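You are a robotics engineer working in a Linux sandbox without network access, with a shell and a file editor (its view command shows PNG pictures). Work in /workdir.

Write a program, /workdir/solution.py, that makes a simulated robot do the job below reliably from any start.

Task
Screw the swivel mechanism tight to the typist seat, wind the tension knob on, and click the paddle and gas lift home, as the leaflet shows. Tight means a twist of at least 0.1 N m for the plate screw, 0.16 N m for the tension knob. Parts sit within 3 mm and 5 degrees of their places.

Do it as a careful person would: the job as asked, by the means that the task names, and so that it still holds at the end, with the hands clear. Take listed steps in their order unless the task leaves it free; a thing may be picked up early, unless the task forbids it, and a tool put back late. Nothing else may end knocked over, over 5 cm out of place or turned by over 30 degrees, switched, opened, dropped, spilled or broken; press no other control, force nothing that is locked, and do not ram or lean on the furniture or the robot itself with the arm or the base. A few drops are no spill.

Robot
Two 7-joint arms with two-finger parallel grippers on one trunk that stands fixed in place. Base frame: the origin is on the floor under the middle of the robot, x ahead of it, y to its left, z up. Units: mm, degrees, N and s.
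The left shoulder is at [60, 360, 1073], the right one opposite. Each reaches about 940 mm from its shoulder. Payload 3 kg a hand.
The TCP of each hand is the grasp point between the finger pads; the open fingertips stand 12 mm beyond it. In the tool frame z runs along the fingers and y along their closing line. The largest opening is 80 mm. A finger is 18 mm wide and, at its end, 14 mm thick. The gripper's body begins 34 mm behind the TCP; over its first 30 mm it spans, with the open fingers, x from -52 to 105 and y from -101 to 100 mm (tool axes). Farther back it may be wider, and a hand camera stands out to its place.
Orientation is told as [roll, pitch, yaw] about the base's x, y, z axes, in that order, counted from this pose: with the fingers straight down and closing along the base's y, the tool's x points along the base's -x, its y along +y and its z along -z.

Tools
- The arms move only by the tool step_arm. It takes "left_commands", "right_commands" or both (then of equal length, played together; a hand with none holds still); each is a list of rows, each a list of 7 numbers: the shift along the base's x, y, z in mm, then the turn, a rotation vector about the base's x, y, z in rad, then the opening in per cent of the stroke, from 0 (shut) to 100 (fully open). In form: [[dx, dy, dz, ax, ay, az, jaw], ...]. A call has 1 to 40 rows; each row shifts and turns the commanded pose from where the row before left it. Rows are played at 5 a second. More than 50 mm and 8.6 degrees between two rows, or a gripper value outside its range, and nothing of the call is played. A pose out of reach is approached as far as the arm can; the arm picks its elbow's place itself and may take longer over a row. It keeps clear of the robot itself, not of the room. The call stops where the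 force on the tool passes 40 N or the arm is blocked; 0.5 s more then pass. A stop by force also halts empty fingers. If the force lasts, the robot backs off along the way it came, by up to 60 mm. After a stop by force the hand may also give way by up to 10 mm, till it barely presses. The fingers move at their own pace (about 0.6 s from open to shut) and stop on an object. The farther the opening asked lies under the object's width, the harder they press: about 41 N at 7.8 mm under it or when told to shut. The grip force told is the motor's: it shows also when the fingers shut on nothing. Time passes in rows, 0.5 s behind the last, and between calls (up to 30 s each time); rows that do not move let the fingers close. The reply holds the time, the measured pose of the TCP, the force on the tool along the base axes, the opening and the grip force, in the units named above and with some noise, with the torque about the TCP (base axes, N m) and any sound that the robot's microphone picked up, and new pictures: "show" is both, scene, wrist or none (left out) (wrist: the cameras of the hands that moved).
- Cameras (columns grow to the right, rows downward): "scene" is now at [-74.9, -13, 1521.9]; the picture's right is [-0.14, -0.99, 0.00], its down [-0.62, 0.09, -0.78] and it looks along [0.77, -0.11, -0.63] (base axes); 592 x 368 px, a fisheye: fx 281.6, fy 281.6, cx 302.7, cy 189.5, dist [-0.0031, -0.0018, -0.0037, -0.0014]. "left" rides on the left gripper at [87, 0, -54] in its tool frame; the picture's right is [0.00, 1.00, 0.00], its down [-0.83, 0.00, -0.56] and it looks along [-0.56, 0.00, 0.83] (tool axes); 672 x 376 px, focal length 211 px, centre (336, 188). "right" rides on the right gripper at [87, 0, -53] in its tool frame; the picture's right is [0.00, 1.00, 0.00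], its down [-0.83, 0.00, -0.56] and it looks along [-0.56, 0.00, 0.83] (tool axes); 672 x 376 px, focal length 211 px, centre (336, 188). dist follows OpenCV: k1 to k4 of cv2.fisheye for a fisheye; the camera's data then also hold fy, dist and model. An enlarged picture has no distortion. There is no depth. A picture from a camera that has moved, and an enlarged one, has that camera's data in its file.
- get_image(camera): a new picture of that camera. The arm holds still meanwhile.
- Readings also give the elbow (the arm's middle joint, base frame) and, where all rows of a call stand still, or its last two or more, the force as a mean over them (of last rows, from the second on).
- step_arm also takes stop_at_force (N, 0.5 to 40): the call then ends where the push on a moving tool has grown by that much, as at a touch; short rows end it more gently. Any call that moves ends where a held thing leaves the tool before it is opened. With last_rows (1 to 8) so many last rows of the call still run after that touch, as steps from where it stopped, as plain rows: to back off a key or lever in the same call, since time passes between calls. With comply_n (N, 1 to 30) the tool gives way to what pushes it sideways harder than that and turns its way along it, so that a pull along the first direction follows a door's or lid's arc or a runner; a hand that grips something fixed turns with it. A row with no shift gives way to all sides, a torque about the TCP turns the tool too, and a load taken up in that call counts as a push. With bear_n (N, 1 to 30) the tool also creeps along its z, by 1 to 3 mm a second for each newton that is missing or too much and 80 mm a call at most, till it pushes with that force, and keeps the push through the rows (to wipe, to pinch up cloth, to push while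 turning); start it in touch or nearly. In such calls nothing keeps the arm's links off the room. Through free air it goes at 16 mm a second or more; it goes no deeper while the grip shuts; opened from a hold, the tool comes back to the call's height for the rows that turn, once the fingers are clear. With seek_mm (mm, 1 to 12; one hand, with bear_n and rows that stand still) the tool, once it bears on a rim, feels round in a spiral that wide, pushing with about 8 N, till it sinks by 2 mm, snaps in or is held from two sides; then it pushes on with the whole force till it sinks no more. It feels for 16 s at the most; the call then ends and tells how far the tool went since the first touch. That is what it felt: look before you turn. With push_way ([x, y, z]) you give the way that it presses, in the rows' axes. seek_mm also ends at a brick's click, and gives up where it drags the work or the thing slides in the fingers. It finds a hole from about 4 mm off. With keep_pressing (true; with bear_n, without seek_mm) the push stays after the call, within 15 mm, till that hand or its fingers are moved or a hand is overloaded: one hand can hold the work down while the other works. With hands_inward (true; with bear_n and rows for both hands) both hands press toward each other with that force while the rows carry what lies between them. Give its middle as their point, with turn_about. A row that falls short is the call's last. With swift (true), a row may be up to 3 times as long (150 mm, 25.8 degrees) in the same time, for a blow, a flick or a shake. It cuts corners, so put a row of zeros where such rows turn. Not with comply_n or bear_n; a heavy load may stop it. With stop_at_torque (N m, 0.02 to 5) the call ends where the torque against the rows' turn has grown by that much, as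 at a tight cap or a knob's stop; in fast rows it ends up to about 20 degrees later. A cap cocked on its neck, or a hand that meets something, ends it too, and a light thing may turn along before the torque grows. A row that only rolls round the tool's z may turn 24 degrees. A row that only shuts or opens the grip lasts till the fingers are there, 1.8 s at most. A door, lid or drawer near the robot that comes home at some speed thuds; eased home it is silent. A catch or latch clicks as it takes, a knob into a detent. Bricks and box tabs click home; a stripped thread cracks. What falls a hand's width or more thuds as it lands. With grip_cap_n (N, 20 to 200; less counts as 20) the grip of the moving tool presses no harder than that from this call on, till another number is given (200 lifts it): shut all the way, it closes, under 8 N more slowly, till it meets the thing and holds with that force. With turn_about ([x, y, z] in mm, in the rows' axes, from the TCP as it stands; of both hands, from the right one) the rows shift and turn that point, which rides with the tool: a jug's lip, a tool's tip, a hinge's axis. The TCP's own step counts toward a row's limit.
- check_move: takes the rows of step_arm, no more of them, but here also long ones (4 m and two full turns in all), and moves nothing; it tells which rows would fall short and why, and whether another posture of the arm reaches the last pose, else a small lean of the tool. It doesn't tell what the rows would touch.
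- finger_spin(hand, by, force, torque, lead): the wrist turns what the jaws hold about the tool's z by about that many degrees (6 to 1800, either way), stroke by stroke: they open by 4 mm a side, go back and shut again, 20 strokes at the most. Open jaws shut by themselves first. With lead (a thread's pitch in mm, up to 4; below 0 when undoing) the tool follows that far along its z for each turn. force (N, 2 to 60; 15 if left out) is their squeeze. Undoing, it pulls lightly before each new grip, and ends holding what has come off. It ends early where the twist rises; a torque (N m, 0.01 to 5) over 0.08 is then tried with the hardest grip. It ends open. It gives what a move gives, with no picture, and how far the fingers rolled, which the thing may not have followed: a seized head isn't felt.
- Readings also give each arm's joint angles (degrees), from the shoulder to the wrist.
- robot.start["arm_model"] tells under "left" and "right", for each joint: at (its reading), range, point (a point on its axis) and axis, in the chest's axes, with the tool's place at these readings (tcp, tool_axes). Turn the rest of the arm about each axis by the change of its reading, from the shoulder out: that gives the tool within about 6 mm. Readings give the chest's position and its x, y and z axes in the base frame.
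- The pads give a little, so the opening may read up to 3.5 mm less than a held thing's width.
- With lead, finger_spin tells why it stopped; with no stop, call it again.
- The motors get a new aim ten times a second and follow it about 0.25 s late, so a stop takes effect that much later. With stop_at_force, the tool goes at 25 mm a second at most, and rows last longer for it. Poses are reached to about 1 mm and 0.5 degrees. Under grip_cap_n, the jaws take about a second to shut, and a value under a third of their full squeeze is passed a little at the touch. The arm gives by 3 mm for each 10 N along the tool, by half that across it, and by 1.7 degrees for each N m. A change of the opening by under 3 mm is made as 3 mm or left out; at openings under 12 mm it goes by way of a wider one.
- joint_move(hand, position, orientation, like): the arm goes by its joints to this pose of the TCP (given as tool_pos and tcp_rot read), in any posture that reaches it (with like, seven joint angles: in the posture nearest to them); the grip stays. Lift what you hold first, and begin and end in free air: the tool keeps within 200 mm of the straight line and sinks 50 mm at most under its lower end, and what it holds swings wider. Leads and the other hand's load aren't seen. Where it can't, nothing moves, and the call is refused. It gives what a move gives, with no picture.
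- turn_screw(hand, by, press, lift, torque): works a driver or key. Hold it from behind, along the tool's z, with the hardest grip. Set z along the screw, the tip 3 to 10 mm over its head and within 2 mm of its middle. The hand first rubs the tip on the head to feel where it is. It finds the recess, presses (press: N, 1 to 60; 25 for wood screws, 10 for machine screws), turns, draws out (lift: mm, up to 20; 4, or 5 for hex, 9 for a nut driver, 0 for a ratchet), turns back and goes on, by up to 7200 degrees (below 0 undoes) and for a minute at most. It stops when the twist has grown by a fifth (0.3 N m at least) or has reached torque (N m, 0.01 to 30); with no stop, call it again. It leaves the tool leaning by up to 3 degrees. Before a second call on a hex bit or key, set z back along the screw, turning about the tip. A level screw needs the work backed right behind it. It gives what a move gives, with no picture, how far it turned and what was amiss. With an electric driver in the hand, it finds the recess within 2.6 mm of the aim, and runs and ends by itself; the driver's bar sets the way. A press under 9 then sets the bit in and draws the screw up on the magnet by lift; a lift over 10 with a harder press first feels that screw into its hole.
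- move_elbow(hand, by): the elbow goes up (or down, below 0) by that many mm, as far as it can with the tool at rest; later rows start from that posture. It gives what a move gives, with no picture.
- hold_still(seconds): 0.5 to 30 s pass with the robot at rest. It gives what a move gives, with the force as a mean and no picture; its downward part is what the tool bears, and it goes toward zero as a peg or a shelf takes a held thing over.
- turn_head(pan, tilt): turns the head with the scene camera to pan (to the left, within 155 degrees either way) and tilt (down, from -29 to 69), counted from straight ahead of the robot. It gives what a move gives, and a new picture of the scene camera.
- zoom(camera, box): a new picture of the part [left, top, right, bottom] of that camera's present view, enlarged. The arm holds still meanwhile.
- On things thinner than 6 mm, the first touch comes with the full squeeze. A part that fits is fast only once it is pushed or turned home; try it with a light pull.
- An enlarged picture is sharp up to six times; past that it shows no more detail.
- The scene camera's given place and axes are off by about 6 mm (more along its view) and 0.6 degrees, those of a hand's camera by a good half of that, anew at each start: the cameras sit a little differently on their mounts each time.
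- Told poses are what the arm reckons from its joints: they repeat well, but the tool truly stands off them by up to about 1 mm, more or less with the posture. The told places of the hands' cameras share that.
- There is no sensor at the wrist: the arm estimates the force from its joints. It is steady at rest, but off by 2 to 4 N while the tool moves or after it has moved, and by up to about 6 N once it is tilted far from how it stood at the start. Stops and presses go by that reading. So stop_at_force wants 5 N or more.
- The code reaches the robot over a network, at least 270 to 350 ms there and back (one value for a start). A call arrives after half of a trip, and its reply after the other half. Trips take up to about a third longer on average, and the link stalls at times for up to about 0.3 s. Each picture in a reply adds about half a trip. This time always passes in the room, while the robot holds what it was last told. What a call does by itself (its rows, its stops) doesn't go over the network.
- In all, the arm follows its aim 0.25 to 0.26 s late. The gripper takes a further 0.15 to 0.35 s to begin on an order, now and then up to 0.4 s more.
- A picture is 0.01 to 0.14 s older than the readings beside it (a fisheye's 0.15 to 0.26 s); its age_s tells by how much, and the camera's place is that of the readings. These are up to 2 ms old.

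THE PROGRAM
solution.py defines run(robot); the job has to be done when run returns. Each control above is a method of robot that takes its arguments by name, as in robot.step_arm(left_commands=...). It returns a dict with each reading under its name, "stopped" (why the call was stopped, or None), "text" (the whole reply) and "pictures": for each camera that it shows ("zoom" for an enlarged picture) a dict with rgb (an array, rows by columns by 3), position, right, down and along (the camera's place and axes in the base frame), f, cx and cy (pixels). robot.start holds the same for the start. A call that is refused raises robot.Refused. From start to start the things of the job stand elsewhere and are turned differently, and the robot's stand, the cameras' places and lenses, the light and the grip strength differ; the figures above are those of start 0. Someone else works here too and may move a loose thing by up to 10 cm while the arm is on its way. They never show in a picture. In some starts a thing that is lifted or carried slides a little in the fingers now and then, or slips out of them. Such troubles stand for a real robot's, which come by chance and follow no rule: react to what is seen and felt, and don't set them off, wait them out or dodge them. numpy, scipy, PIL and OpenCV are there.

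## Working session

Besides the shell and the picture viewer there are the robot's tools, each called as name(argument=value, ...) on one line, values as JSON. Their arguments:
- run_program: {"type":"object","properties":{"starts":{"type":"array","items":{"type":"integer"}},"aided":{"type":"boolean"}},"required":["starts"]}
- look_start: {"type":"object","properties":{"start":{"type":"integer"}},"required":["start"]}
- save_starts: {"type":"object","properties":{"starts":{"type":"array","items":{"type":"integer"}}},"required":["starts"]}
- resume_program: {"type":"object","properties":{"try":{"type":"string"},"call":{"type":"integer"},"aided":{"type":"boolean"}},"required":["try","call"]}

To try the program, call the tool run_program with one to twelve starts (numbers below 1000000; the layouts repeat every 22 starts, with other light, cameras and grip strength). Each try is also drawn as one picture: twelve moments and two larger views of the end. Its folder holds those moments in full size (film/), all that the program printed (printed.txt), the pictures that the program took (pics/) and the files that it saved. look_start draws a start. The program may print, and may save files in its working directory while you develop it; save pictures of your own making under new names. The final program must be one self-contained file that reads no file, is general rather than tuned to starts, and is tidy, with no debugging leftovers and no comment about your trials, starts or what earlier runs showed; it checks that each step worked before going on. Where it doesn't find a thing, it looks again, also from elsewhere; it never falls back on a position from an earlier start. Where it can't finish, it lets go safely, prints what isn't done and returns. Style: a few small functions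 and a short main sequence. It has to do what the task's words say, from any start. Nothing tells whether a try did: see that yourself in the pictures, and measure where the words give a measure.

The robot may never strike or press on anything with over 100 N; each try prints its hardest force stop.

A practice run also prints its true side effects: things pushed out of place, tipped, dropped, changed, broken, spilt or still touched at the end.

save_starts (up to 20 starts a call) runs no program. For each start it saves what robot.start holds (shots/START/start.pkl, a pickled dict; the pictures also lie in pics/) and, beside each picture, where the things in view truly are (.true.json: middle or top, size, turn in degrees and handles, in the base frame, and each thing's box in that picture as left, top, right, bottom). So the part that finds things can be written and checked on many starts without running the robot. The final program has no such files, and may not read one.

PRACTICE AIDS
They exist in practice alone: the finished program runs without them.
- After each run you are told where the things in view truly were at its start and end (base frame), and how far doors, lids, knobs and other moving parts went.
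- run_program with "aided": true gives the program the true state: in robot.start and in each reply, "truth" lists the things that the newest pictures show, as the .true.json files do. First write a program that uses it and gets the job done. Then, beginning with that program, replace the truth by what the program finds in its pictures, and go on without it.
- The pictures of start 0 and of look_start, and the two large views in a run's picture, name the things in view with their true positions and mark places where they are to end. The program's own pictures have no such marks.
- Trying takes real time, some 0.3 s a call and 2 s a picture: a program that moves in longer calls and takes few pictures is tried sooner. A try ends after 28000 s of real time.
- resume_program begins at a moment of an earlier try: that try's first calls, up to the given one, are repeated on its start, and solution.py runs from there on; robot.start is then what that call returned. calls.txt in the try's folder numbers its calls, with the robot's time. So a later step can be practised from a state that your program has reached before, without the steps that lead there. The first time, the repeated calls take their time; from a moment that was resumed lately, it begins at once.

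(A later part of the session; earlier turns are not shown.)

```bash
cd /workdir; cat src/f_find.py src/g_handle.py
```

```text
# ---------------------------------------------------------------- finding things

def inserts_in(view, seat, window=5.0):
    """The seat's brass inserts that the view shows, by their number."""
    gold, found = view.gold(), {}
    for k, guess in enumerate(apply(seat, HOLES)):
        image, grid = view.plan(gold, guess, window + 13, 0.5)
        spots = round_spots(image, 0.5, (4.5, 7.5), (9, 12))[26:-26, 26:-26]
        centre = fit_circle(view, gold, grid[26:-26, 26:-26].reshape(-1, 3)[spots.argmax()], 8, 2)
        if centre is not None:
            found[k] = centre
    return found


def seat_in(view, near, half):
    """The seat's pose from the pattern of its inserts, or None."""
    image, grid = view.plan(view.warmth() + view.light() / 3, near, half, 1.5)
    spots = cv2.dilate(round_spots(image, 1.5, (0, 8), (11, 20)), np.ones((3, 3)))
    dark = blur(np.nan_to_num(view.plan(view.shade(), near, half, 1.5)[0], nan=-9), 12)
    pose, strength = match_pattern(spots * (dark > np.percentile(dark, 60)), grid, HOLES, np.arange(0, 360, 1.5))
    return pose if strength > 0.1 else None


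def driver_in(view, near, half):
    """Roughly the point of the bench under the red driver, whose top is its highest red in the view; or None."""
    _, labels, stats, _ = cv2.connectedComponentsWithStats(view.red())
    for k in 1 + np.argsort(-stats[1:, cv2.CC_STAT_AREA]):
        left, top, width, height, _ = stats[k]
        pixel = np.array([np.nonzero(labels[top:top + width // 2] == k)[1].mean(), top + width / 3])
        foot = view.cast(apply(view.pose, np.r_[(pixel - view.centre) / view.f, 1]), near[2] + 226) - [0, 0, 226]
        if height > 1.5 * width and (abs(foot - near)[:2] < half).all():
            return foot
    return None


def cross_in(view, z):
    """The middle of the white cross on the driver's red top, or None."""
    _, labels, stats, middles = cv2.connectedComponentsWithStats(1 - view.red(), connectivity=4)
    light, areas = view.light(), stats[:, cv2.CC_STAT_AREA] * ((view.pose[2, 3] - z) / view.f) ** 2
    for k in np.nonzero((areas > 15) & (areas < 150))[0]:
        if light[labels == k].mean() > np.median(light[labels == 0]) + 0.3:
            return view.cast(apply(view.pose, np.r_[(middles[k] + 0.5 - view.centre) / view.f, 1]), z)
    return None


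def overview(scene):
    """Find the seat and the driver's station with the head camera."""
    for pan, tilt in ((0, 42), (-12, 38), (12, 46), (-25, 42)):
        scene.robot.turn_head(pan=pan, tilt=tilt)
        view = View(scene.robot.zoom(camera='scene', box=[170, 70, 440, 290])['pictures']['zoom'])
        scene.seat = seat_in(view, np.array([740, 0, BENCH_HEIGHT + SEAT_HEIGHT]), (260, 400))
        foot = None if scene.seat is None else driver_in(view, at(scene.seat) - [0, 270, SEAT_HEIGHT], (250, 220))
        if foot is not None:
            scene.station = shift(*foot + [22, 0, 0])
            scene.driver.pose = scene.station @ DRIVER.rests[0]
            return
    raise Trouble('the seat and the driver were not found')


def fit_mount(arm, sights, seat, top=None):
    """Set the camera's error on its mount from sights of the inserts; gives the seat's pose."""
    def misses(x):
        holes, terms = apply(seat @ level(*x[6:]), HOLES), [[0.1 * x[2] if top is None else 3 * (seat[2, 3] + x[8] - top)]]
        for view, k, pixel in sights:
            view.pose = view.told @ nudge(x[:6])
            terms.append((view.project(holes[k]) - pixel) * length(holes[k] - at(view.pose)) / view.f)
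        return np.concatenate(terms)
    fit = least_squares(misses, np.zeros(10), loss='cauchy', f_scale=0.5)
    if np.median(abs(fit.fun)) > 0.4:
        raise Trouble('the views of the inserts do not agree')
    arm.mount = nudge(fit.x[:6])
    return seat @ level(*fit.x[6:])


def calibrate(scene, arm):
    """Learn how the hand's camera sits and how high the bench is, by looking at the seat and touching it."""
    outward, sights = arm.outward(at(scene.seat)), []
    for distance, spin in ((230, 0), (200, -130), (200, 130), (130, 130), (130, 0), (130, -130)):
        aimed = hand_at(at(scene.seat), outward + 180, 25) @ turn('z', 180 - 135 * arm.sign + spin)
        travel(scene, arm, arm.drawn_in(aimed @ shift(z=-distance)))
        view = arm.shoot(at(scene.seat), 120 if sights else 200)
        scene.seat = scene.seat if sights else seat_in(view, at(scene.seat), 220)
        if scene.seat is None:
            raise Trouble('the seat was lost')
        sights += [(view, k, view.project(centre)) for k, centre in inserts_in(view, scene.seat, 14).items()]
    if len(sights) < 14:
        raise Trouble('too few of the inserts were seen')
    scene.seat = fit_mount(arm, sights, scene.seat)
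    touch = hand_at(at(scene.seat) + [0, 0, FINGERTIP], outward + 180) @ shift(100)
    arm.opening = 20
    travel(scene, arm, shift(z=12) @ touch)
    if not arm.feel(shift(z=-12) @ touch):
        raise Trouble('the seat was not felt')
    top = arm.pose[2, 3] - FINGERTIP
    arm.move(shift(z=20) @ touch)
    scene.seat, arm.bench = fit_mount(arm, sights, scene.seat, top), top - SEAT_HEIGHT


def find_driver(scene):
    arm = scene.right
    for slant, side in ((0, 0), (20, 180), (20, 90)):
        top = cross_in(look(scene, arm, at(scene.driver.pose), 70, slant, side), arm.bench + DRIVER.rests[0][2, 3])
        if top is not None:
            scene.driver.pose, scene.station = shift(*top), shift(*top[:2], arm.bench)
            return
    raise Trouble('the driver was not found')


def extent(part):
    return length(np.vstack(part.pieces)).max()


def sure(scene, thing, point):
    """The score that a match needs; the dark parts show less of their outline on the dark seat."""
    return thing.part.sure * (0.6 if thing.part is not SCREW and scene.inside(point)[0] > 0 else 1)


def refined(view, part, pose):
    """The pose of a resting part, shifted and turned on its level till its outline fits the view."""
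    def place(x):
        return shift(*x[:2]) @ spun(pose, x[2])
    return fit_outline(view, part.pieces, place, [0.02] * 3, np.multiply((4, 2, 1), part.grain))


def possible(scene, view, thing, pose):
    """Whether the thing could be seen at the pose: it is not hidden there, nor is another of its kind known there."""
    twins = [other for other in scene.things() if other.part is thing.part and other is not thing]
    line = np.linspace(at(pose) + 4 * UP, at(view.pose), 40)
    return gap(scene.solids(thing), line).min() > 0 and max(scene.inside(at(pose))) > -3 \
        and all(length(at(pose) - at(twin.pose)) > 14 for twin in twins)


def matches(scene, arm, view, thing, near, reach):
    """Scores and poses, the best first, at which the thing may rest on the level of a point."""
    part, found = thing.part, []
    for rest in part.rests:
        round_one = rest[2, 2] ** 2 > 0.99 and part in (KNOB, LIFT)
        poses = [level(*near, yaw) @ rest for yaw in range(0, 360, 360 if round_one else 6)]
        found += [(score, pose) for score, pose in match_shape(view, part, poses, reach)[:12]
                  if abs(scene.floor(arm, at(pose))[2] - near[2]) < 9 and possible(scene, view, thing, pose)]
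    return sorted(found, key=lambda match: -match[0])


def inspect(scene, arm, thing, point, slants=(0,)):
    """Look closely whether the thing rests at a point, and note its pose if so."""
    near, reach = scene.floor(arm, point), 15 + extent(thing.part) / 4
    for slant in slants:
        view = look(scene, arm, near, reach + extent(thing.part), slant, yaw_of(arm.aim) + 120)
        for score, pose in matches(scene, arm, view, thing, near, reach)[:1]:
            if score > sure(scene, thing, near):
                thing.pose = refined(view, thing.part, pose)
                return True
    return False


def tiles(scene, arm, near, radius, half, seat_too):
    """Points that cover the bench, and the seat's top if asked, outward from a point."""
    steps = np.arange(-5, 6) * 1.25 * half
    for x, y in sorted(product(steps, steps), key=lambda step: np.hypot(1.3 * step[0], step[1])):
        tile = near + [x, y, 0]
        on_seat, on_bench = scene.inside(tile)
        if np.hypot(x, y) < radius and length(tile - arm.shoulder) < 1050:
            if on_seat < half / 2 and on_bench > -half / 2:
                yield np.array([*tile[:2], arm.bench])
            if on_seat > -half / 2 and seat_too:
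                yield np.array([*tile[:2], arm.bench + SEAT_HEIGHT])


def search(scene, arm, things, near, radius, sides=((0, 0), (25, 180), (25, -90))):
    """Look for like things around a point, first from above and then at a slant; tells whether all were found."""
    part, missing = things[0].part, list(things)
    half, seat_too = min(250 * part.grain, 230), things[0].pose is not None
    for (slant, side), tile in product(sides, tiles(scene, arm, near, radius, half, seat_too)):
        view = look(scene, arm, tile, half, slant, side)
        for score, pose in matches(scene, arm, view, missing[0], tile, 1.3 * half)[:5]:
            if score > sure(scene, missing[0], tile) - 0.04 and possible(scene, view, missing[0], pose) \
                    and inspect(scene, arm, missing[0], at(pose)):
                missing.pop(0)
                if not missing:
                    return True
    return False


def find(scene, arm, thing):
    """Look at the thing where it was; if it is not there, search around, and at last all over the bench."""
    if thing.pose is not None:
        last = at(thing.pose)
        if inspect(scene, arm, thing, last, (0, 20)) or search(scene, arm, [thing], last, 300):
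            return
    if not any(search(scene, each, [thing], apply(scene.station, [-100, 250 + 280 * each.sign, 0]), 450)
               for each in (arm, scene.other(arm))):
        raise Trouble(f'the {thing.part.name} was not found')


def find_seat(scene, arm):
    """Measure the pose of the seat: by the mechanism once that is on it, before that by its inserts."""
    if scene.mechanism.fitted:
        was = scene.mechanism.pose
        find(scene, arm, scene.mechanism)
        seen, scene.mechanism.pose = scene.mechanism.pose, was
        return scene.move_seat(seen @ inverse(was) @ scene.seat)
    for slant in (0, 15, 25):
        near = scene.floor(arm, at(scene.seat))
        view = look(scene, arm, near, 110 + 4 * slant, slant, yaw_of(arm.aim) + 120)
        rough = seat_in(view, near, 220)
        found = {} if rough is None else inserts_in(view, rough)
        if len(found) == len(HOLES):
            return scene.move_seat(fit_level(HOLES, np.array(list(found.values()))))
    raise Trouble('the inserts of the seat were not seen')


def survey(scene):
    """Find all that the job needs."""
    for arm in scene.arms:
        arm.move(shift(z=max(arm.home[2, 3] - arm.aim[2, 3], 0)) @ arm.aim, arm.home)
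    overview(scene)
    calibrate(scene, scene.left)
    for thing, ahead in ((scene.mechanism, -130), (scene.knob, 50), (scene.paddle, 50)):
        search(scene, scene.left, [thing], apply(scene.station, [ahead, 580, 0]), 450)
    calibrate(scene, scene.right)
    find_driver(scene)
    search(scene, scene.right, [scene.lift], apply(scene.station, [-170, -100, 0]), 300)
    search(scene, scene.right, scene.screws, apply(scene.station, [-225, 0, 0]), 450, [(0, 0)])
    for thing in (scene.mechanism, scene.knob, scene.paddle, scene.lift):
        if thing.pose is None:
            find(scene, scene.left, thing)


# ---------------------------------------------------------------- taking things up and putting them down

# pose: the tool in the part's frame; opening: before the fingers shut; widths: the least and most they then read
Grip = namedtuple('Grip', 'pose opening widths cost')
LEANS = (0, 15, -15, 25, -25, 35, -35, 45, -45)


def low_grip(thing, point, floor, depth, yaw, lean):
    """The tool in the thing's frame, with the point so deep along the fingers and their ends just over the floor."""
    hand = hand_at((0, 0, 0), yaw, lean)
    x, y, _ = apply(thing.pose, point) - apply(hand, [depth * np.clip(lean / 35, -0.7, 0.7), 0, depth])
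    return inverse(thing.pose) @ shift(x, y, floor + 0.3 - apply(hand, fingers(0))[:, 2].min()) @ hand


def grips_from_above(thing, floor):
    """The ways to take a resting thing; a screw may have to be taken askew, or from the plate."""
    part, yaw = thing.part, yaw_of(thing.pose)
    if part is SCREW:
        rises = (0, PLATE + MARGIN) if floor > BENCH_HEIGHT + SEAT_HEIGHT / 2 else (0,)
        return [Grip(low_grip(thing, [0, 0, -min(abs(off), 50) / 12], floor + rise, 8.5, yaw + off + flip, lean),
                     22 + abs(off) / 12, (4, 20), abs(off) / 2 + abs(lean) / 8 + 3 * rise)
                for off, flip, lean, rise in product(range(-85, 91, 5), (0, 180), range(-45, 41, 5), rises)]
    if part is KNOB:
        return [Grip(low_grip(thing, [0, 0, 0], floor + 3, 0, side, lean), 58, (36, 44), abs(lean) / 2)
                for side, lean in product(range(0, 360, 20), LEANS)]
    if part is PADDLE:
        return [Grip(low_grip(thing, [0, 0, 0], floor + rise, 3, yaw + side, lean), 34, (15, 22), abs(lean) / 3 + rise)
                for (side, rise), lean in product(((90, 2), (270, 2), (0, 13), (180, 13)), LEANS)]
    if part is MECHANISM:
        return [Grip(hand_at(SOCKET - [0, 0, 12], side, lean), 60, (33, 39), abs(lean) / 2 - abs(side % 180 - 90) / 6)
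                for side, lean in product(range(0, 360, 15), LEANS[:5])]
    if thing.pose[2, 2] > 0.9:
        return [Grip(hand_at((0, 0, 62 + abs(lean) / 10), side, lean), 72, (44, 52), abs(lean) / 2)
                for side, lean in product(range(0, 360, 20), LEANS[:5])]
    return [Grip(hand_at((0, 0, 0), bearing(thing.pose[2]) + side + 90 - lean, lean), 72, (46, 52), 0)
            for side, lean in product(range(0, 360, 20) if thing.pose[2, 2] < -0.9 else [0], (90, -90))]


def ease(scene, arm, thing, pose, opening):
    """How well the hand can work at a pose: by the room around it and by the ranges of the arm."""
    around = scene.solids(thing, 'bench', *(['seat'] if scene.inside(at(pose))[0] > 0 else []))
    return -max(15 - room(around, arm, pose, opening), 0) ** 2 / 8 - max(abs(arm.split(pose)[1]) - 60, 0) / 20 \
        - max(arm.overreach(pose) + 30, 0) / 5


def choose(scene, arm, thing, grips, goals, *but):
    """The best grip, and the best goal for it, that leave the hand free at both ends; or None."""
    here, there = scene.solids(*but), scene.solids(thing)
    grips = sorted((grip._replace(cost=grip.cost + scene.whim()) for grip in grips), key=lambda grip: grip.cost)
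    grips = islice((grip for grip in grips if free(here, arm, thing.pose @ grip.pose, grip.opening)), 40)
    for grip in sorted(grips, key=lambda grip: grip.cost - ease(scene, arm, thing, thing.pose @ grip.pose, grip.opening)):
        fits = [(ease(scene, arm, thing, goal @ grip.pose, grip.opening) - cost, goal)
                for goal, cost in goals if free(there, arm, goal @ grip.pose, grip.opening)]
        for _, goal in sorted(fits, key=lambda fit: -fit[0])[:6]:
            if can_visit(scene, arm, thing.pose @ grip.pose, goal @ grip.pose):
                return grip, goal
    return None


def close_on(arm, thing, grip):
    """Come down on the thing from behind the grip, and grip it; for a screw the fingers feel for the floor."""
    hand = shift(z=3 * (thing.part is SCREW)) @ thing.pose @ grip.pose
    if arm.feel(hand, force=12, step=4):
        raise Trouble(f'the fingers met something beside the {thing.part.name}')
    if thing.part is SCREW:
        arm.feel(shift(z=-6) @ hand)
    if not grip.widths[0] < arm.grip(0) < grip.widths[1]:
        raise Trouble(f'the fingers missed the {thing.part.name}')
    arm.load, arm.held = thing, inverse(grip.pose)
    arm.move(shift(z=4) @ arm.aim, step=4)


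def take(scene, arm, thing, grip):
    """Look at the thing once more from just behind the grip, or from above if it is hidden there; take it up."""
    part, was, arm.opening = thing.part, thing.pose, grip.opening
    travel(scene, arm, backed(was @ grip.pose))
    view = arm.shoot(at(was), extent(part) + 10)
    seen = match_shape(view, part, [spun(was, yaw) for yaw in (0, -6, 6)], 8 * part.grain)
    if seen and seen[0][0] > 0.7 * sure(scene, thing, at(was)):
        thing.pose = refined(view, part, was if part is KNOB else seen[0][1])
    elif inspect(scene, arm, thing, at(was)) and apart(thing.pose, was, np.vstack(part.pieces)) < 6:
        travel(scene, arm, backed(thing.pose @ grip.pose))
    else:
        raise Trouble(f'the {part.name} is no longer where it was')
    close_on(arm, thing, grip)
    arm.move(backed(arm.aim), step=8)


def let_go(arm, opening):
    """Open the fingers and draw them back."""
    if arm.load:
        arm.load.pose, arm.load = arm.pose @ arm.held, None
    arm.grip(opening)
    arm.move(backed(arm.aim), step=10)


def sight(scene, arm, hand, mark, pose):
    """Come over a pose of the hand and look at a mark under it; gives where the mark is."""
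    for rise in (40, 70, 25):
        travel(scene, arm, arm.drawn_in(shift(z=rise) @ hand))
        point = shape_in(arm.shoot(at(pose), extent(mark) + 12), mark, pose, 8)
        if point is not None:
            return point
    raise Trouble(f'the place for the {arm.load.part.name} was not seen')


def mate(arm, hand, tip, least, most, widths):
    """Lower the load from the pose at which its tip meets a hole or a pin; if it lands on the rim, it feels around."""
    arm.settle(shift(z=7) @ hand, apply(arm.held, tip))
    arm.feel(shift(z=-most) @ hand)
    for width in widths:
        if hand[2, 3] - arm.pose[2, 3] < least:
            arm.bear(8, seek_mm=width)
            arm.ease()
    if hand[2, 3] - arm.pose[2, 3] < least:
        raise Trouble(f'the {arm.load.part.name} did not go into its place')


def put(scene, arm, goal):
    """Set the load down at a pose and let it go; gives the pose of the hand as it opened."""
    thing, hand = arm.load, goal @ inverse(arm.held)
    travel(scene, arm, shift(z=6) @ backed(hand))
    if not arm.feel(shift(z=8) @ hand, force=8, step=5):
        arm.settle(shift(z=5) @ hand)
        arm.feel(shift(z=0.8) @ hand, force=8, step=2)
    hand = arm.pose
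    let_go(arm, arm.width + 14)
    thing.pose = goal
    return hand


def pick(scene, arm, thing, goals, grips=grips_from_above):
    """Take a resting thing up for one of the goals, each a pose with its cost; gives that goal, or None."""
    choice = choose(scene, arm, thing, grips(thing, scene.floor(arm, at(thing.pose))[2]), goals)
    if choice is None:
        return None
    take(scene, arm, thing, choice[0])
    return choice[1]


def carry(scene, arm, thing, goals):
    """Move a resting thing to one of the goals; tells whether the hand found a way."""
    goal = pick(scene, arm, thing, goals)
    if goal is not None:
        put(scene, arm, goal)
    return goal is not None


def turns_at(pose):
    return [(spun(pose, yaw), 0) for yaw in range(0, 360, 15)]


def sink_lift(scene, arm, mouth):
    """Stand the gas lift upright with its rod in the hole at a point."""
    goal = pick(scene, arm, scene.lift, turns_at(shift(*mouth - LIFT_TIP - [0, 0, 30])))
    if goal is None:
        raise Trouble('the hand finds no way to turn the gas lift upright')
    hand = shift(z=30) @ goal @ inverse(arm.held)
    travel(scene, arm, shift(z=25) @ hand)
    mate(arm, hand, LIFT_TIP, 9, 14, (8,))
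    arm.bear(10, rows=15)
    arm.ease()
    let_go(arm, 72)


def resting_places(scene, arm, thing, near, keep_off=()):
    """Poses at which the thing can rest with room around it, the nearer to a point the cheaper."""
    rest = shift(*-scene.floor(arm, at(thing.pose))) @ thing.pose
    cloud = np.vstack([piece.mean(0) + share * (piece[::3] - piece.mean(0))
                       for piece in thing.part.pieces for share in (1, 0.6, 0.2)])
    steps, places = np.arange(-300, 301, 20), []
    for step in sorted(product(steps, steps), key=lambda step: np.hypot(*step)):
        spot = scene.floor(arm, near[:2] + step)
        on_seat, on_bench = scene.inside(spot)
        if on_seat > extent(thing.part) + 15 or (on_seat < 0 and on_bench > np.clip(extent(thing.part), 35, 85)):
            solids = scene.solids(thing, 'bench', *(['seat'] if on_seat > 0 else [])) + list(keep_off)
            poses = (level(*spot, yaw) @ rest for yaw in range(0, 360, 15 if thing.part is LIFT else 45))
            places += [(pose, np.hypot(*step) / 20) for pose in poses if gap(solids, apply(pose, cloud)).min() > 10]
        if len(places) > 80:
            break
    return places


def set_aside(scene, thing, keep_off):
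    """Move a thing that is in the way to the nearest free place."""
    arm = scene.nearer(at(thing.pose))
    find(scene, arm, thing)
    if not carry(scene, arm, thing, resting_places(scene, arm, thing, at(thing.pose), keep_off)):
        if thing is not scene.lift:
            raise Trouble(f'no free place for the {thing.part.name}')
        sink_lift(scene, arm, apply(scene.station, LIFT_STAND))
```

```bash
cd /workdir; cat src/h_steps.py src/i_assemble.py
```

```text
# ---------------------------------------------------------------- making ready

def level_grips(screw, floor):
    """The ways to take a lying screw by its head with the hand nearly in line with it."""
    return [Grip(low_grip(screw, [0, 0, 0], floor, 8.5, yaw_of(screw.pose) + 180, -lean), 22, (8, 12), -lean)
            for lean in (72, 66, 60)]


def lies_ready(scene, screw):
    """Whether the screw lies at the near edge of the seat, its head toward the robot."""
    seat, half = scene.squared_seat()
    pose = inverse(seat) @ screw.pose
    return abs(pose[0, 3] + half[0] - 30) < 12 and abs(pose[1, 3]) < 100 and abs(wrap(yaw_of(pose) - 180)) < 20


def edge_places(scene, screw):
    """The free places for a screw along the near edge of the seat, clear of where the lever will be."""
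    seat, half = scene.squared_seat()
    taken = [at(other.pose) for other in scene.screws if other is not screw and other.pose is not None]
    taken += [apply(scene.seat, TAB * [1, 1, 0])]
    poses = [(seat @ level(30 - half[0], y, 0, 180) @ SCREW.rests[0], abs(y) / 20) for y in (-84, -42, 0, 42, 84)]
    return [(pose, cost) for pose, cost in poses if length(np.subtract(taken, at(pose))).min() > 32]


def pinch(scene, pull):
    """Poses of both shut hands at the seat's sides from which they have room to pull it so far."""
    seat, half = scene.squared_seat()
    solids = scene.solids('seat')
    for ahead in (-60, -85, -30, 0, 30):
        hands = [[seat @ hand_at((ahead, arm.sign * (half[1] + 19), -10), yaw * arm.sign, lean)
                  for yaw, lean in ((-90, 0), (90, 0))] for arm in scene.arms]
        hands = [[pose for pose in poses if free(solids, arm, pose, 0) and all(
            arm.reaches(moved) and room(solids, arm, moved, 0) > MARGIN
            for share in np.linspace(0, 1.2, 8) for moved in [shift(*share * pull) @ pose])]
            for arm, poses in zip(scene.arms, hands)]
        if all(hands):
            return [poses[0] for poses in hands]
    return None


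def move_both(scene, step, rows, **options):
    """Shift both hands by so many equal steps, the first for the left hand and the second for the right."""
    commands = {}
    for arm, each in zip(scene.arms, step):
        commands.update(arm.commands(shift(*each * k) @ arm.aim for k in range(1, rows + 1)))
    stopped = scene.left.call('step_arm', **commands, **options)['stopped']
    for arm in scene.arms:
        arm.aim = arm.pose
    return stopped


def draw_seat(scene, hands, pull):
    """Press the seat between both hands and slide it."""
    for arm, pose in zip(scene.arms, hands):
        arm.opening = 0
        cross(scene, arm, pose)
    inward = np.array([[0, -1.0, 0], [0, 1.0, 0]]) @ scene.squared_seat()[0][:3, :3].T
    middle = (at(scene.left.pose) - at(scene.right.pose)) / 2
    press = dict(bear_n=25 if pull[0] else 8, hands_inward=True, turn_about=list(map(float, middle)))
    move_both(scene, 2 * inward, 5)
    move_both(scene, 0 * inward, 6, **press)
    rows = int(np.ceil(length(pull) / 5))
    stopped = move_both(scene, [pull / rows] * 2, rows, **press)
    move_both(scene, -3 * inward, 6)
    move_both(scene, [np.array([0, 0, 15.0])] * 2, 5)
    scene.move_seat(shift(*pull * (0.5 if stopped else 0.9)) @ scene.seat)


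def slide_seat(scene, goal):
    """Slide the seat's middle to a place, along one axis at a time; parts that are in the way are set aside."""
    fixed = apply(scene.station, np.vstack([FIXTURES[name] for name in ('rack', 'strip', 'block')]))
    for _ in range(8):
        pull = np.r_[goal - at(scene.seat)[:2], 0]
        pull *= abs(pull) == abs(pull).max()
        if length(pull) < 12:
            return
        seat, half = scene.squared_seat()
        swept = solid(seat, np.r_[box(*np.c_[-half - 6, half + 6], (-99, 0)), box(*np.c_[-half, half], (0,)) + pull], 60)
        if scene.inside(goal)[1] < SAFE_ON_BENCH or gap([swept], fixed).min() < -6:
            break
        gaps = {thing: gap([swept], apply(thing.pose, np.vstack(thing.part.pieces))).min() for thing in scene.loose()}
        hands = pinch(scene, pull)
        if hands and min(gaps.values(), default=1) > 0:
            draw_seat(scene, hands, pull)
            find_seat(scene, scene.nearer(at(scene.seat)))
        elif gaps:
            set_aside(scene, min(gaps, key=gaps.get), [(swept[0], swept[1] + [20, 50, 0], 0)])
    raise Trouble('the seat could not be moved')


def make_room(scene, screw):
    """Move what keeps the hand from a screw: a loose part, or else the seat."""
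    if scene.inside(at(screw.pose))[0] > 0:
        raise Trouble('a screw lies on the seat where no hand can take it')
    arm = scene.nearer(at(screw.pose))
    grips = grips_from_above(screw, scene.floor(arm, at(screw.pose))[2])
    for thing in scene.loose():
        if gap(thing.solids(), at(screw.pose)) < 130 and choose(scene, arm, screw, grips, edge_places(scene, screw), thing):
            return set_aside(scene, thing, [solid(screw.pose, box(*[(-70, 70)] * 3))])
    seat, half = scene.squared_seat()
    spot = apply(inverse(seat), at(screw.pose))[:2]
    away = -np.sign(spot) * (abs(spot) - half == max(abs(spot) - half))
    slide_seat(scene, at(seat)[:2] + 30 * away)


def lay_ready(scene, screw, looker):
    """Bring a screw to the near edge of the seat; one that had to be taken askew needs a second go."""
    find(scene, looker, screw)
    for _ in range(6):
        if lies_ready(scene, screw):
            return
        for arm in sorted(scene.arms, key=lambda arm: length(at(screw.pose) - arm.shoulder) + 100 * arm.sign):
            if carry(scene, arm, screw, edge_places(scene, screw)):
                find(scene, arm, screw)
                break
        else:
            make_room(scene, screw)
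    raise Trouble('a screw could not be laid ready')


def lay_screws(scene):
    find_seat(scene, scene.right)
    for screw in sorted(scene.screws, key=lambda screw: screw.pose is None):
        if screw.pose is None or not lies_ready(scene, screw):
            lay_ready(scene, screw, scene.right if screw.pose is None else scene.nearer(at(screw.pose)))


def bring_seat_near(scene):
    """Slide the seat to where the arms reach all of its holes."""
    find_seat(scene, scene.nearer(at(scene.seat)))
    (x, y), (rack_x, rack_y) = at(scene.seat)[:2], at(scene.station)[:2]
    slide_seat(scene, np.minimum((x, y), (max(655, rack_x - 174), max(70, rack_y + 245))))


# ---------------------------------------------------------------- the steps of the leaflet

def peer(scene, arm, k):
    """Look straight down at a hole of the plate.

    Gives whether a screw is in it, and where the hole and the insert's bore are seen (or None), on the seat's level.
    A screw's head stands for both.
    """
    foot = apply(scene.mechanism.pose, HOLES[k])
    view = look(scene, arm, foot + PLATE * UP, 14)

    def seen(shape, near, height, reach):
        point = shape_in(view, shape, shift(*near + height * UP), reach)
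        return None if point is None else point - height * UP
    head = seen(circle(5.25, 0.55), foot, PLATE + HEAD_OVER_PLATE + 2, 10)
    if head is not None:
        return True, head, head
    hole = seen(circle(4.2), foot, PLATE, 5)
    return False, hole, None if hole is None else seen(circle(2.8, 0.4), hole, -6, 3)


def misfit(scene, arm):
    """Measure plate and seat through the holes; gives how far a hole is from its insert at the worst."""
    _, holes, bores = zip(*(peer(scene, arm, k) for k in range(len(HOLES))))
    if any(hole is None for hole in holes):
        raise Trouble('a hole of the mechanism was not seen')
    plate = scene.mechanism.pose = fit_level(HOLES, np.array(holes))
    pairs = [each for each in zip(HOLES, holes, bores) if each[2] is not None]
    if len(pairs) < 3 or apart(plate, scene.seat, HOLES) > 4.5:
        return np.inf
    pattern, holes, bores = np.swapaxes(pairs, 0, 1)
    scene.seat = fit_level(pattern, bores) @ inverse(fit_level(pattern, holes)) @ plate
    return apart(plate, scene.seat, HOLES)


def align(scene, arm, hand):
    """Grip the mechanism again at a pose of the hand and edge it over, till its holes lie over the inserts."""
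    find(scene, arm, scene.mechanism)
    for allowed in np.linspace(1.0, 1.5, 7):
        if misfit(scene, arm) < allowed:
            scene.hold = inverse(scene.mechanism.pose) @ hand
            return
        arm.opening = 60
        travel(scene, arm, backed(hand))
        arm.move(shift(z=4) @ hand, step=8)
        arm.settle(hand)
        arm.grip(0)
        arm.settle(scene.seat @ inverse(scene.mechanism.pose) @ arm.pose)
        hand, scene.mechanism.pose = arm.pose, scene.seat
        let_go(arm, 60)
    raise Trouble('the holes of the mechanism did not come over the inserts')


def place_mechanism(scene):
    """Set the mechanism on the seat; after a try that failed it is first taken off again."""
    arm, mechanism = scene.left, scene.mechanism
    find(scene, arm, mechanism)
    if scene.inside(at(mechanism.pose))[0] > 0:
        set_aside(scene, mechanism, [solid(scene.seat, SEAT * [1, 1, -1] - [0, 0, 9])])
    find_seat(scene, arm)
    if pick(scene, arm, mechanism, [(scene.seat, 0)]) is None:
        raise Trouble('the hand finds no way to bring the mechanism to the seat')
    align(scene, arm, put(scene, arm, scene.seat))
    mechanism.fitted = True


def head_in(view, pose, known, stiffness):
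    """The pose of an upright screw by the bright ring on its head; its place is best known along one way."""
    top, eye = apply(pose, HEAD_TOP), at(view.pose)
    image, grid = view.plan(view.light(), top, 17, 0.2)
    spots = round_spots(image, 0.2, (3.4, 4.3), (4.7, 6)) * (abs(grid - top).max(2) < 11)
    if spots.max() < 0.25:
        raise Trouble('the head of a screw was not seen')
    ray = grid.reshape(-1, 3)[spots.argmax()] - eye
    start = eye + ray * ((top - eye) @ known) / (ray @ known)
    ways = np.c_[view.pose[:3, :2], ray / length(ray)]

    def place(x):
        return shift(*start - top + ways @ x[:3]) @ pose @ shift(*HEAD_TOP) @ turn('yx', *x[3:]) @ shift(*-HEAD_TOP)
    return fit_outline(view, [ring(HEAD_RING, HEAD_TOP[2])], place, [0, 0, stiffness, 0.01, 0.01], (0.8, 0.5, 0.4), True)


def fetch_screw(scene, screw, k):
    """Take a screw that lies ready by its head, in line with the fingers; gives the arm and the pose to bring it to."""
    hole = apply(scene.mechanism.pose, HOLES[k] + PLATE * UP)
    near = scene.nearer(hole)
    for arm in (near, scene.other(near)):
        lay_ready(scene, screw, arm)
        goal = pick(scene, arm, screw, turns_at(shift(*hole - SCREW_TIP - 4.5 * UP)), level_grips)
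        if goal is not None:
            return arm, goal
    raise Trouble('no hand finds a way to bring a screw to its hole')


def right_screw(scene, arm, screw, hole, head):
    """Close the fingers on a screw that leans in a hole, which sets it upright; gives the pose that it then has."""
    screw.pose, arm.opening = shift(*hole + 11 * UP), 2 * length((head - hole)[:2]) + 19
    for off, flip in product((0, 15, -15, 30, -30), (90, -90)):
        hand = hand_at(hole + (FINGERTIP + 9) * UP, bearing(head - hole) + off + flip)
        if free(scene.solids(screw), arm, hand):
            travel(scene, arm, backed(hand))
            close_on(arm, screw, Grip(inverse(screw.pose) @ hand, arm.opening, (4, 13), 0))
            return screw.pose
    raise Trouble('the hand finds no way to a screw that leans')


def insert_screw(scene, arm, goal, k, offset):
    """Guide the held screw through a hole of the plate into the bore, which lies by an offset from it."""
    hole = shift(*apply(scene.mechanism.pose, HOLES[k] + PLATE * UP))
    aim = sight(scene, arm, goal @ inverse(arm.held), circle(4.2), hole) + 0.6 * offset
    guess = arm.pose @ arm.held
    held = inverse(arm.pose) @ head_in(arm.shoot(at(guess), 14), guess, arm.pose[:3, 0], 0.1)
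    if abs(held[1, 3]) > 2.5 or held[2, 2] > -0.97:
        raise Trouble('the screw sits askew in the fingers')
    arm.held = held
    mate(arm, level(*aim - SCREW_TIP, yaw_of(goal)) @ inverse(held), SCREW_TIP, 5, 10, (2.5, 2))
    let_go(arm, 22)


def set_screw(scene, k):
    """See to it that a screw stands upright in a hole."""
    near = scene.nearer(apply(scene.seat, HOLES[k]))
    find_seat(scene, near)
    for _ in range(6):
        foot = apply(scene.mechanism.pose, HOLES[k])
        screw = min((each for each in scene.screws if not each.fitted), key=lambda each: length(at(each.pose) - foot))
        filled, hole, bore = peer(scene, near, k)
        if filled and length(hole - foot) < 3.5:
            screw.pose, screw.fitted = shift(*hole + (PLATE + HEAD_OVER_PLATE) * UP), True
            return
        if filled:
            insert_screw(scene, near, right_screw(scene, near, screw, foot + PLATE * UP, hole), k, np.zeros(3))
        elif hole is None:
            lay_ready(scene, screw, near)
        else:
            scene.move_seat(shift(*hole - foot) @ scene.seat)
            if bore is None or length(bore - hole) > 1.8:
                find_seat(scene, scene.left)
                align(scene, scene.left, scene.mechanism.pose @ scene.hold)
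                find_seat(scene, near)
                bore = hole
            insert_screw(scene, *fetch_screw(scene, screw, k), k, bore - hole)
    raise Trouble('the screw does not stand in its hole')


def set_screws(scene):
    for k in np.argsort(apply(scene.seat, HOLES)[:, 1]):
        if all(length(at(screw.pose) - apply(scene.seat, HOLES[k])) > 30 for screw in scene.screws if screw.fitted):
            set_screw(scene, k)


def take_driver(scene):
    """The driver is held leaning, so that the camera sees its bit past the way bar."""
    arm, driver = scene.right, scene.driver
    find_driver(scene)
    tips = [at(screw.pose) + 15 * UP for screw in scene.screws]
    poses = [driver.pose] + [level(*tip - DRIVER_TIP, arm.outward(tip)) for tip in tips]
    for lean in (17, 21, 25, 30):
        grip = Grip(hand_at((0, 0, -16), 180, lean), 64, (39, 45), 0)
        if all(arm.reaches(shift(z=rise) @ pose @ grip.pose) for pose in poses for rise in (0, 110)):
            arm.opening = grip.opening
            travel(scene, arm, shift(z=45) @ driver.pose @ grip.pose)
            close_on(arm, driver, grip)
            return arm.move(shift(z=90) @ arm.aim, step=10)
    raise Trouble('the driver cannot be brought to all of the screws')


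def find_bit(scene, arm):
    """Hold the driver over its rack and see where its bit is; a slip turns it about the fingers."""
    travel(scene, arm, shift(z=95) @ scene.driver.pose @ inverse(arm.held))
    guess = arm.pose @ arm.held @ shift(*DRIVER_TIP)
    tip = shape_in(arm.shoot(at(guess), 30), BIT, guess, 20)
    if tip is None:
        raise Trouble('the bit of the driver was not seen')
    was, now = apply(inverse(arm.pose), [at(guess), tip])
    arm.held = nudge(np.r_[0, 0, 0, np.degrees(np.cross(was, now)) / (was @ was)]) @ arm.held


def drive(scene, screw):
    """Press the driver on a screw till its clutch clicks."""
    arm = scene.right
    find_bit(scene, arm)

    def hand(top):
        return level(*top - DRIVER_TIP, arm.outward(top)) @ inverse(arm.held)
    travel(scene, arm, shift(z=28) @ hand(at(screw.pose)))
    guess = shift(*scene.floor(arm, at(screw.pose)) + (PLATE + HEAD_OVER_PLATE) * UP)
    top = apply(head_in(arm.shoot(at(guess), 16), guess, UP, 3), HEAD_TOP)
    scene.move_seat(shift(*(top - at(guess))[:2]) @ scene.seat)
    on_top = hand(top)
    arm.settle(shift(z=8) @ on_top, apply(arm.held, DRIVER_TIP))
    arm.feel(shift(z=-9) @ on_top, force=5)
    scene.sounds.clear()
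    for _ in range(7):
        arm.bear(9, rows=10)
        if scene.heard('click'):
            break
    screw.fast = scene.heard('click') and on_top[2, 3] - arm.pose[2, 3] > 4.5
    arm.move(shift(z=25) @ on_top, step=6)
    if not screw.fast:
        raise Trouble('a screw did not go down tight')


def return_driver(scene):
    arm, driver = scene.right, scene.driver
    find_bit(scene, arm)
    mouth = apply(scene.station, RACK_HOLE)
    hole = shape_in(arm.shoot(mouth, 20), circle(4.7), shift(*mouth), 8)
    if hole is None:
        raise Trouble('the hole in the rack was not seen')
    hand = shift(*hole - mouth) @ driver.pose @ inverse(arm.held)
    arm.settle(shift(z=78) @ hand, apply(arm.held, DRIVER_TIP))
    arm.feel(shift(z=-4) @ hand, step=3)
    if arm.pose[2, 3] - hand[2, 3] > 25:
        raise Trouble('the driver did not go into its rack')
    arm.load = None
    arm.grip(64)
    arm.move(shift(z=55) @ hand, step=10)


def drive_screws(scene):
    loose = [screw for screw in scene.screws if not screw.fast]
    if loose:
        find_seat(scene, scene.right)
        take_driver(scene)
        for screw in loose:
            drive(scene, screw)
        return_driver(scene)
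```

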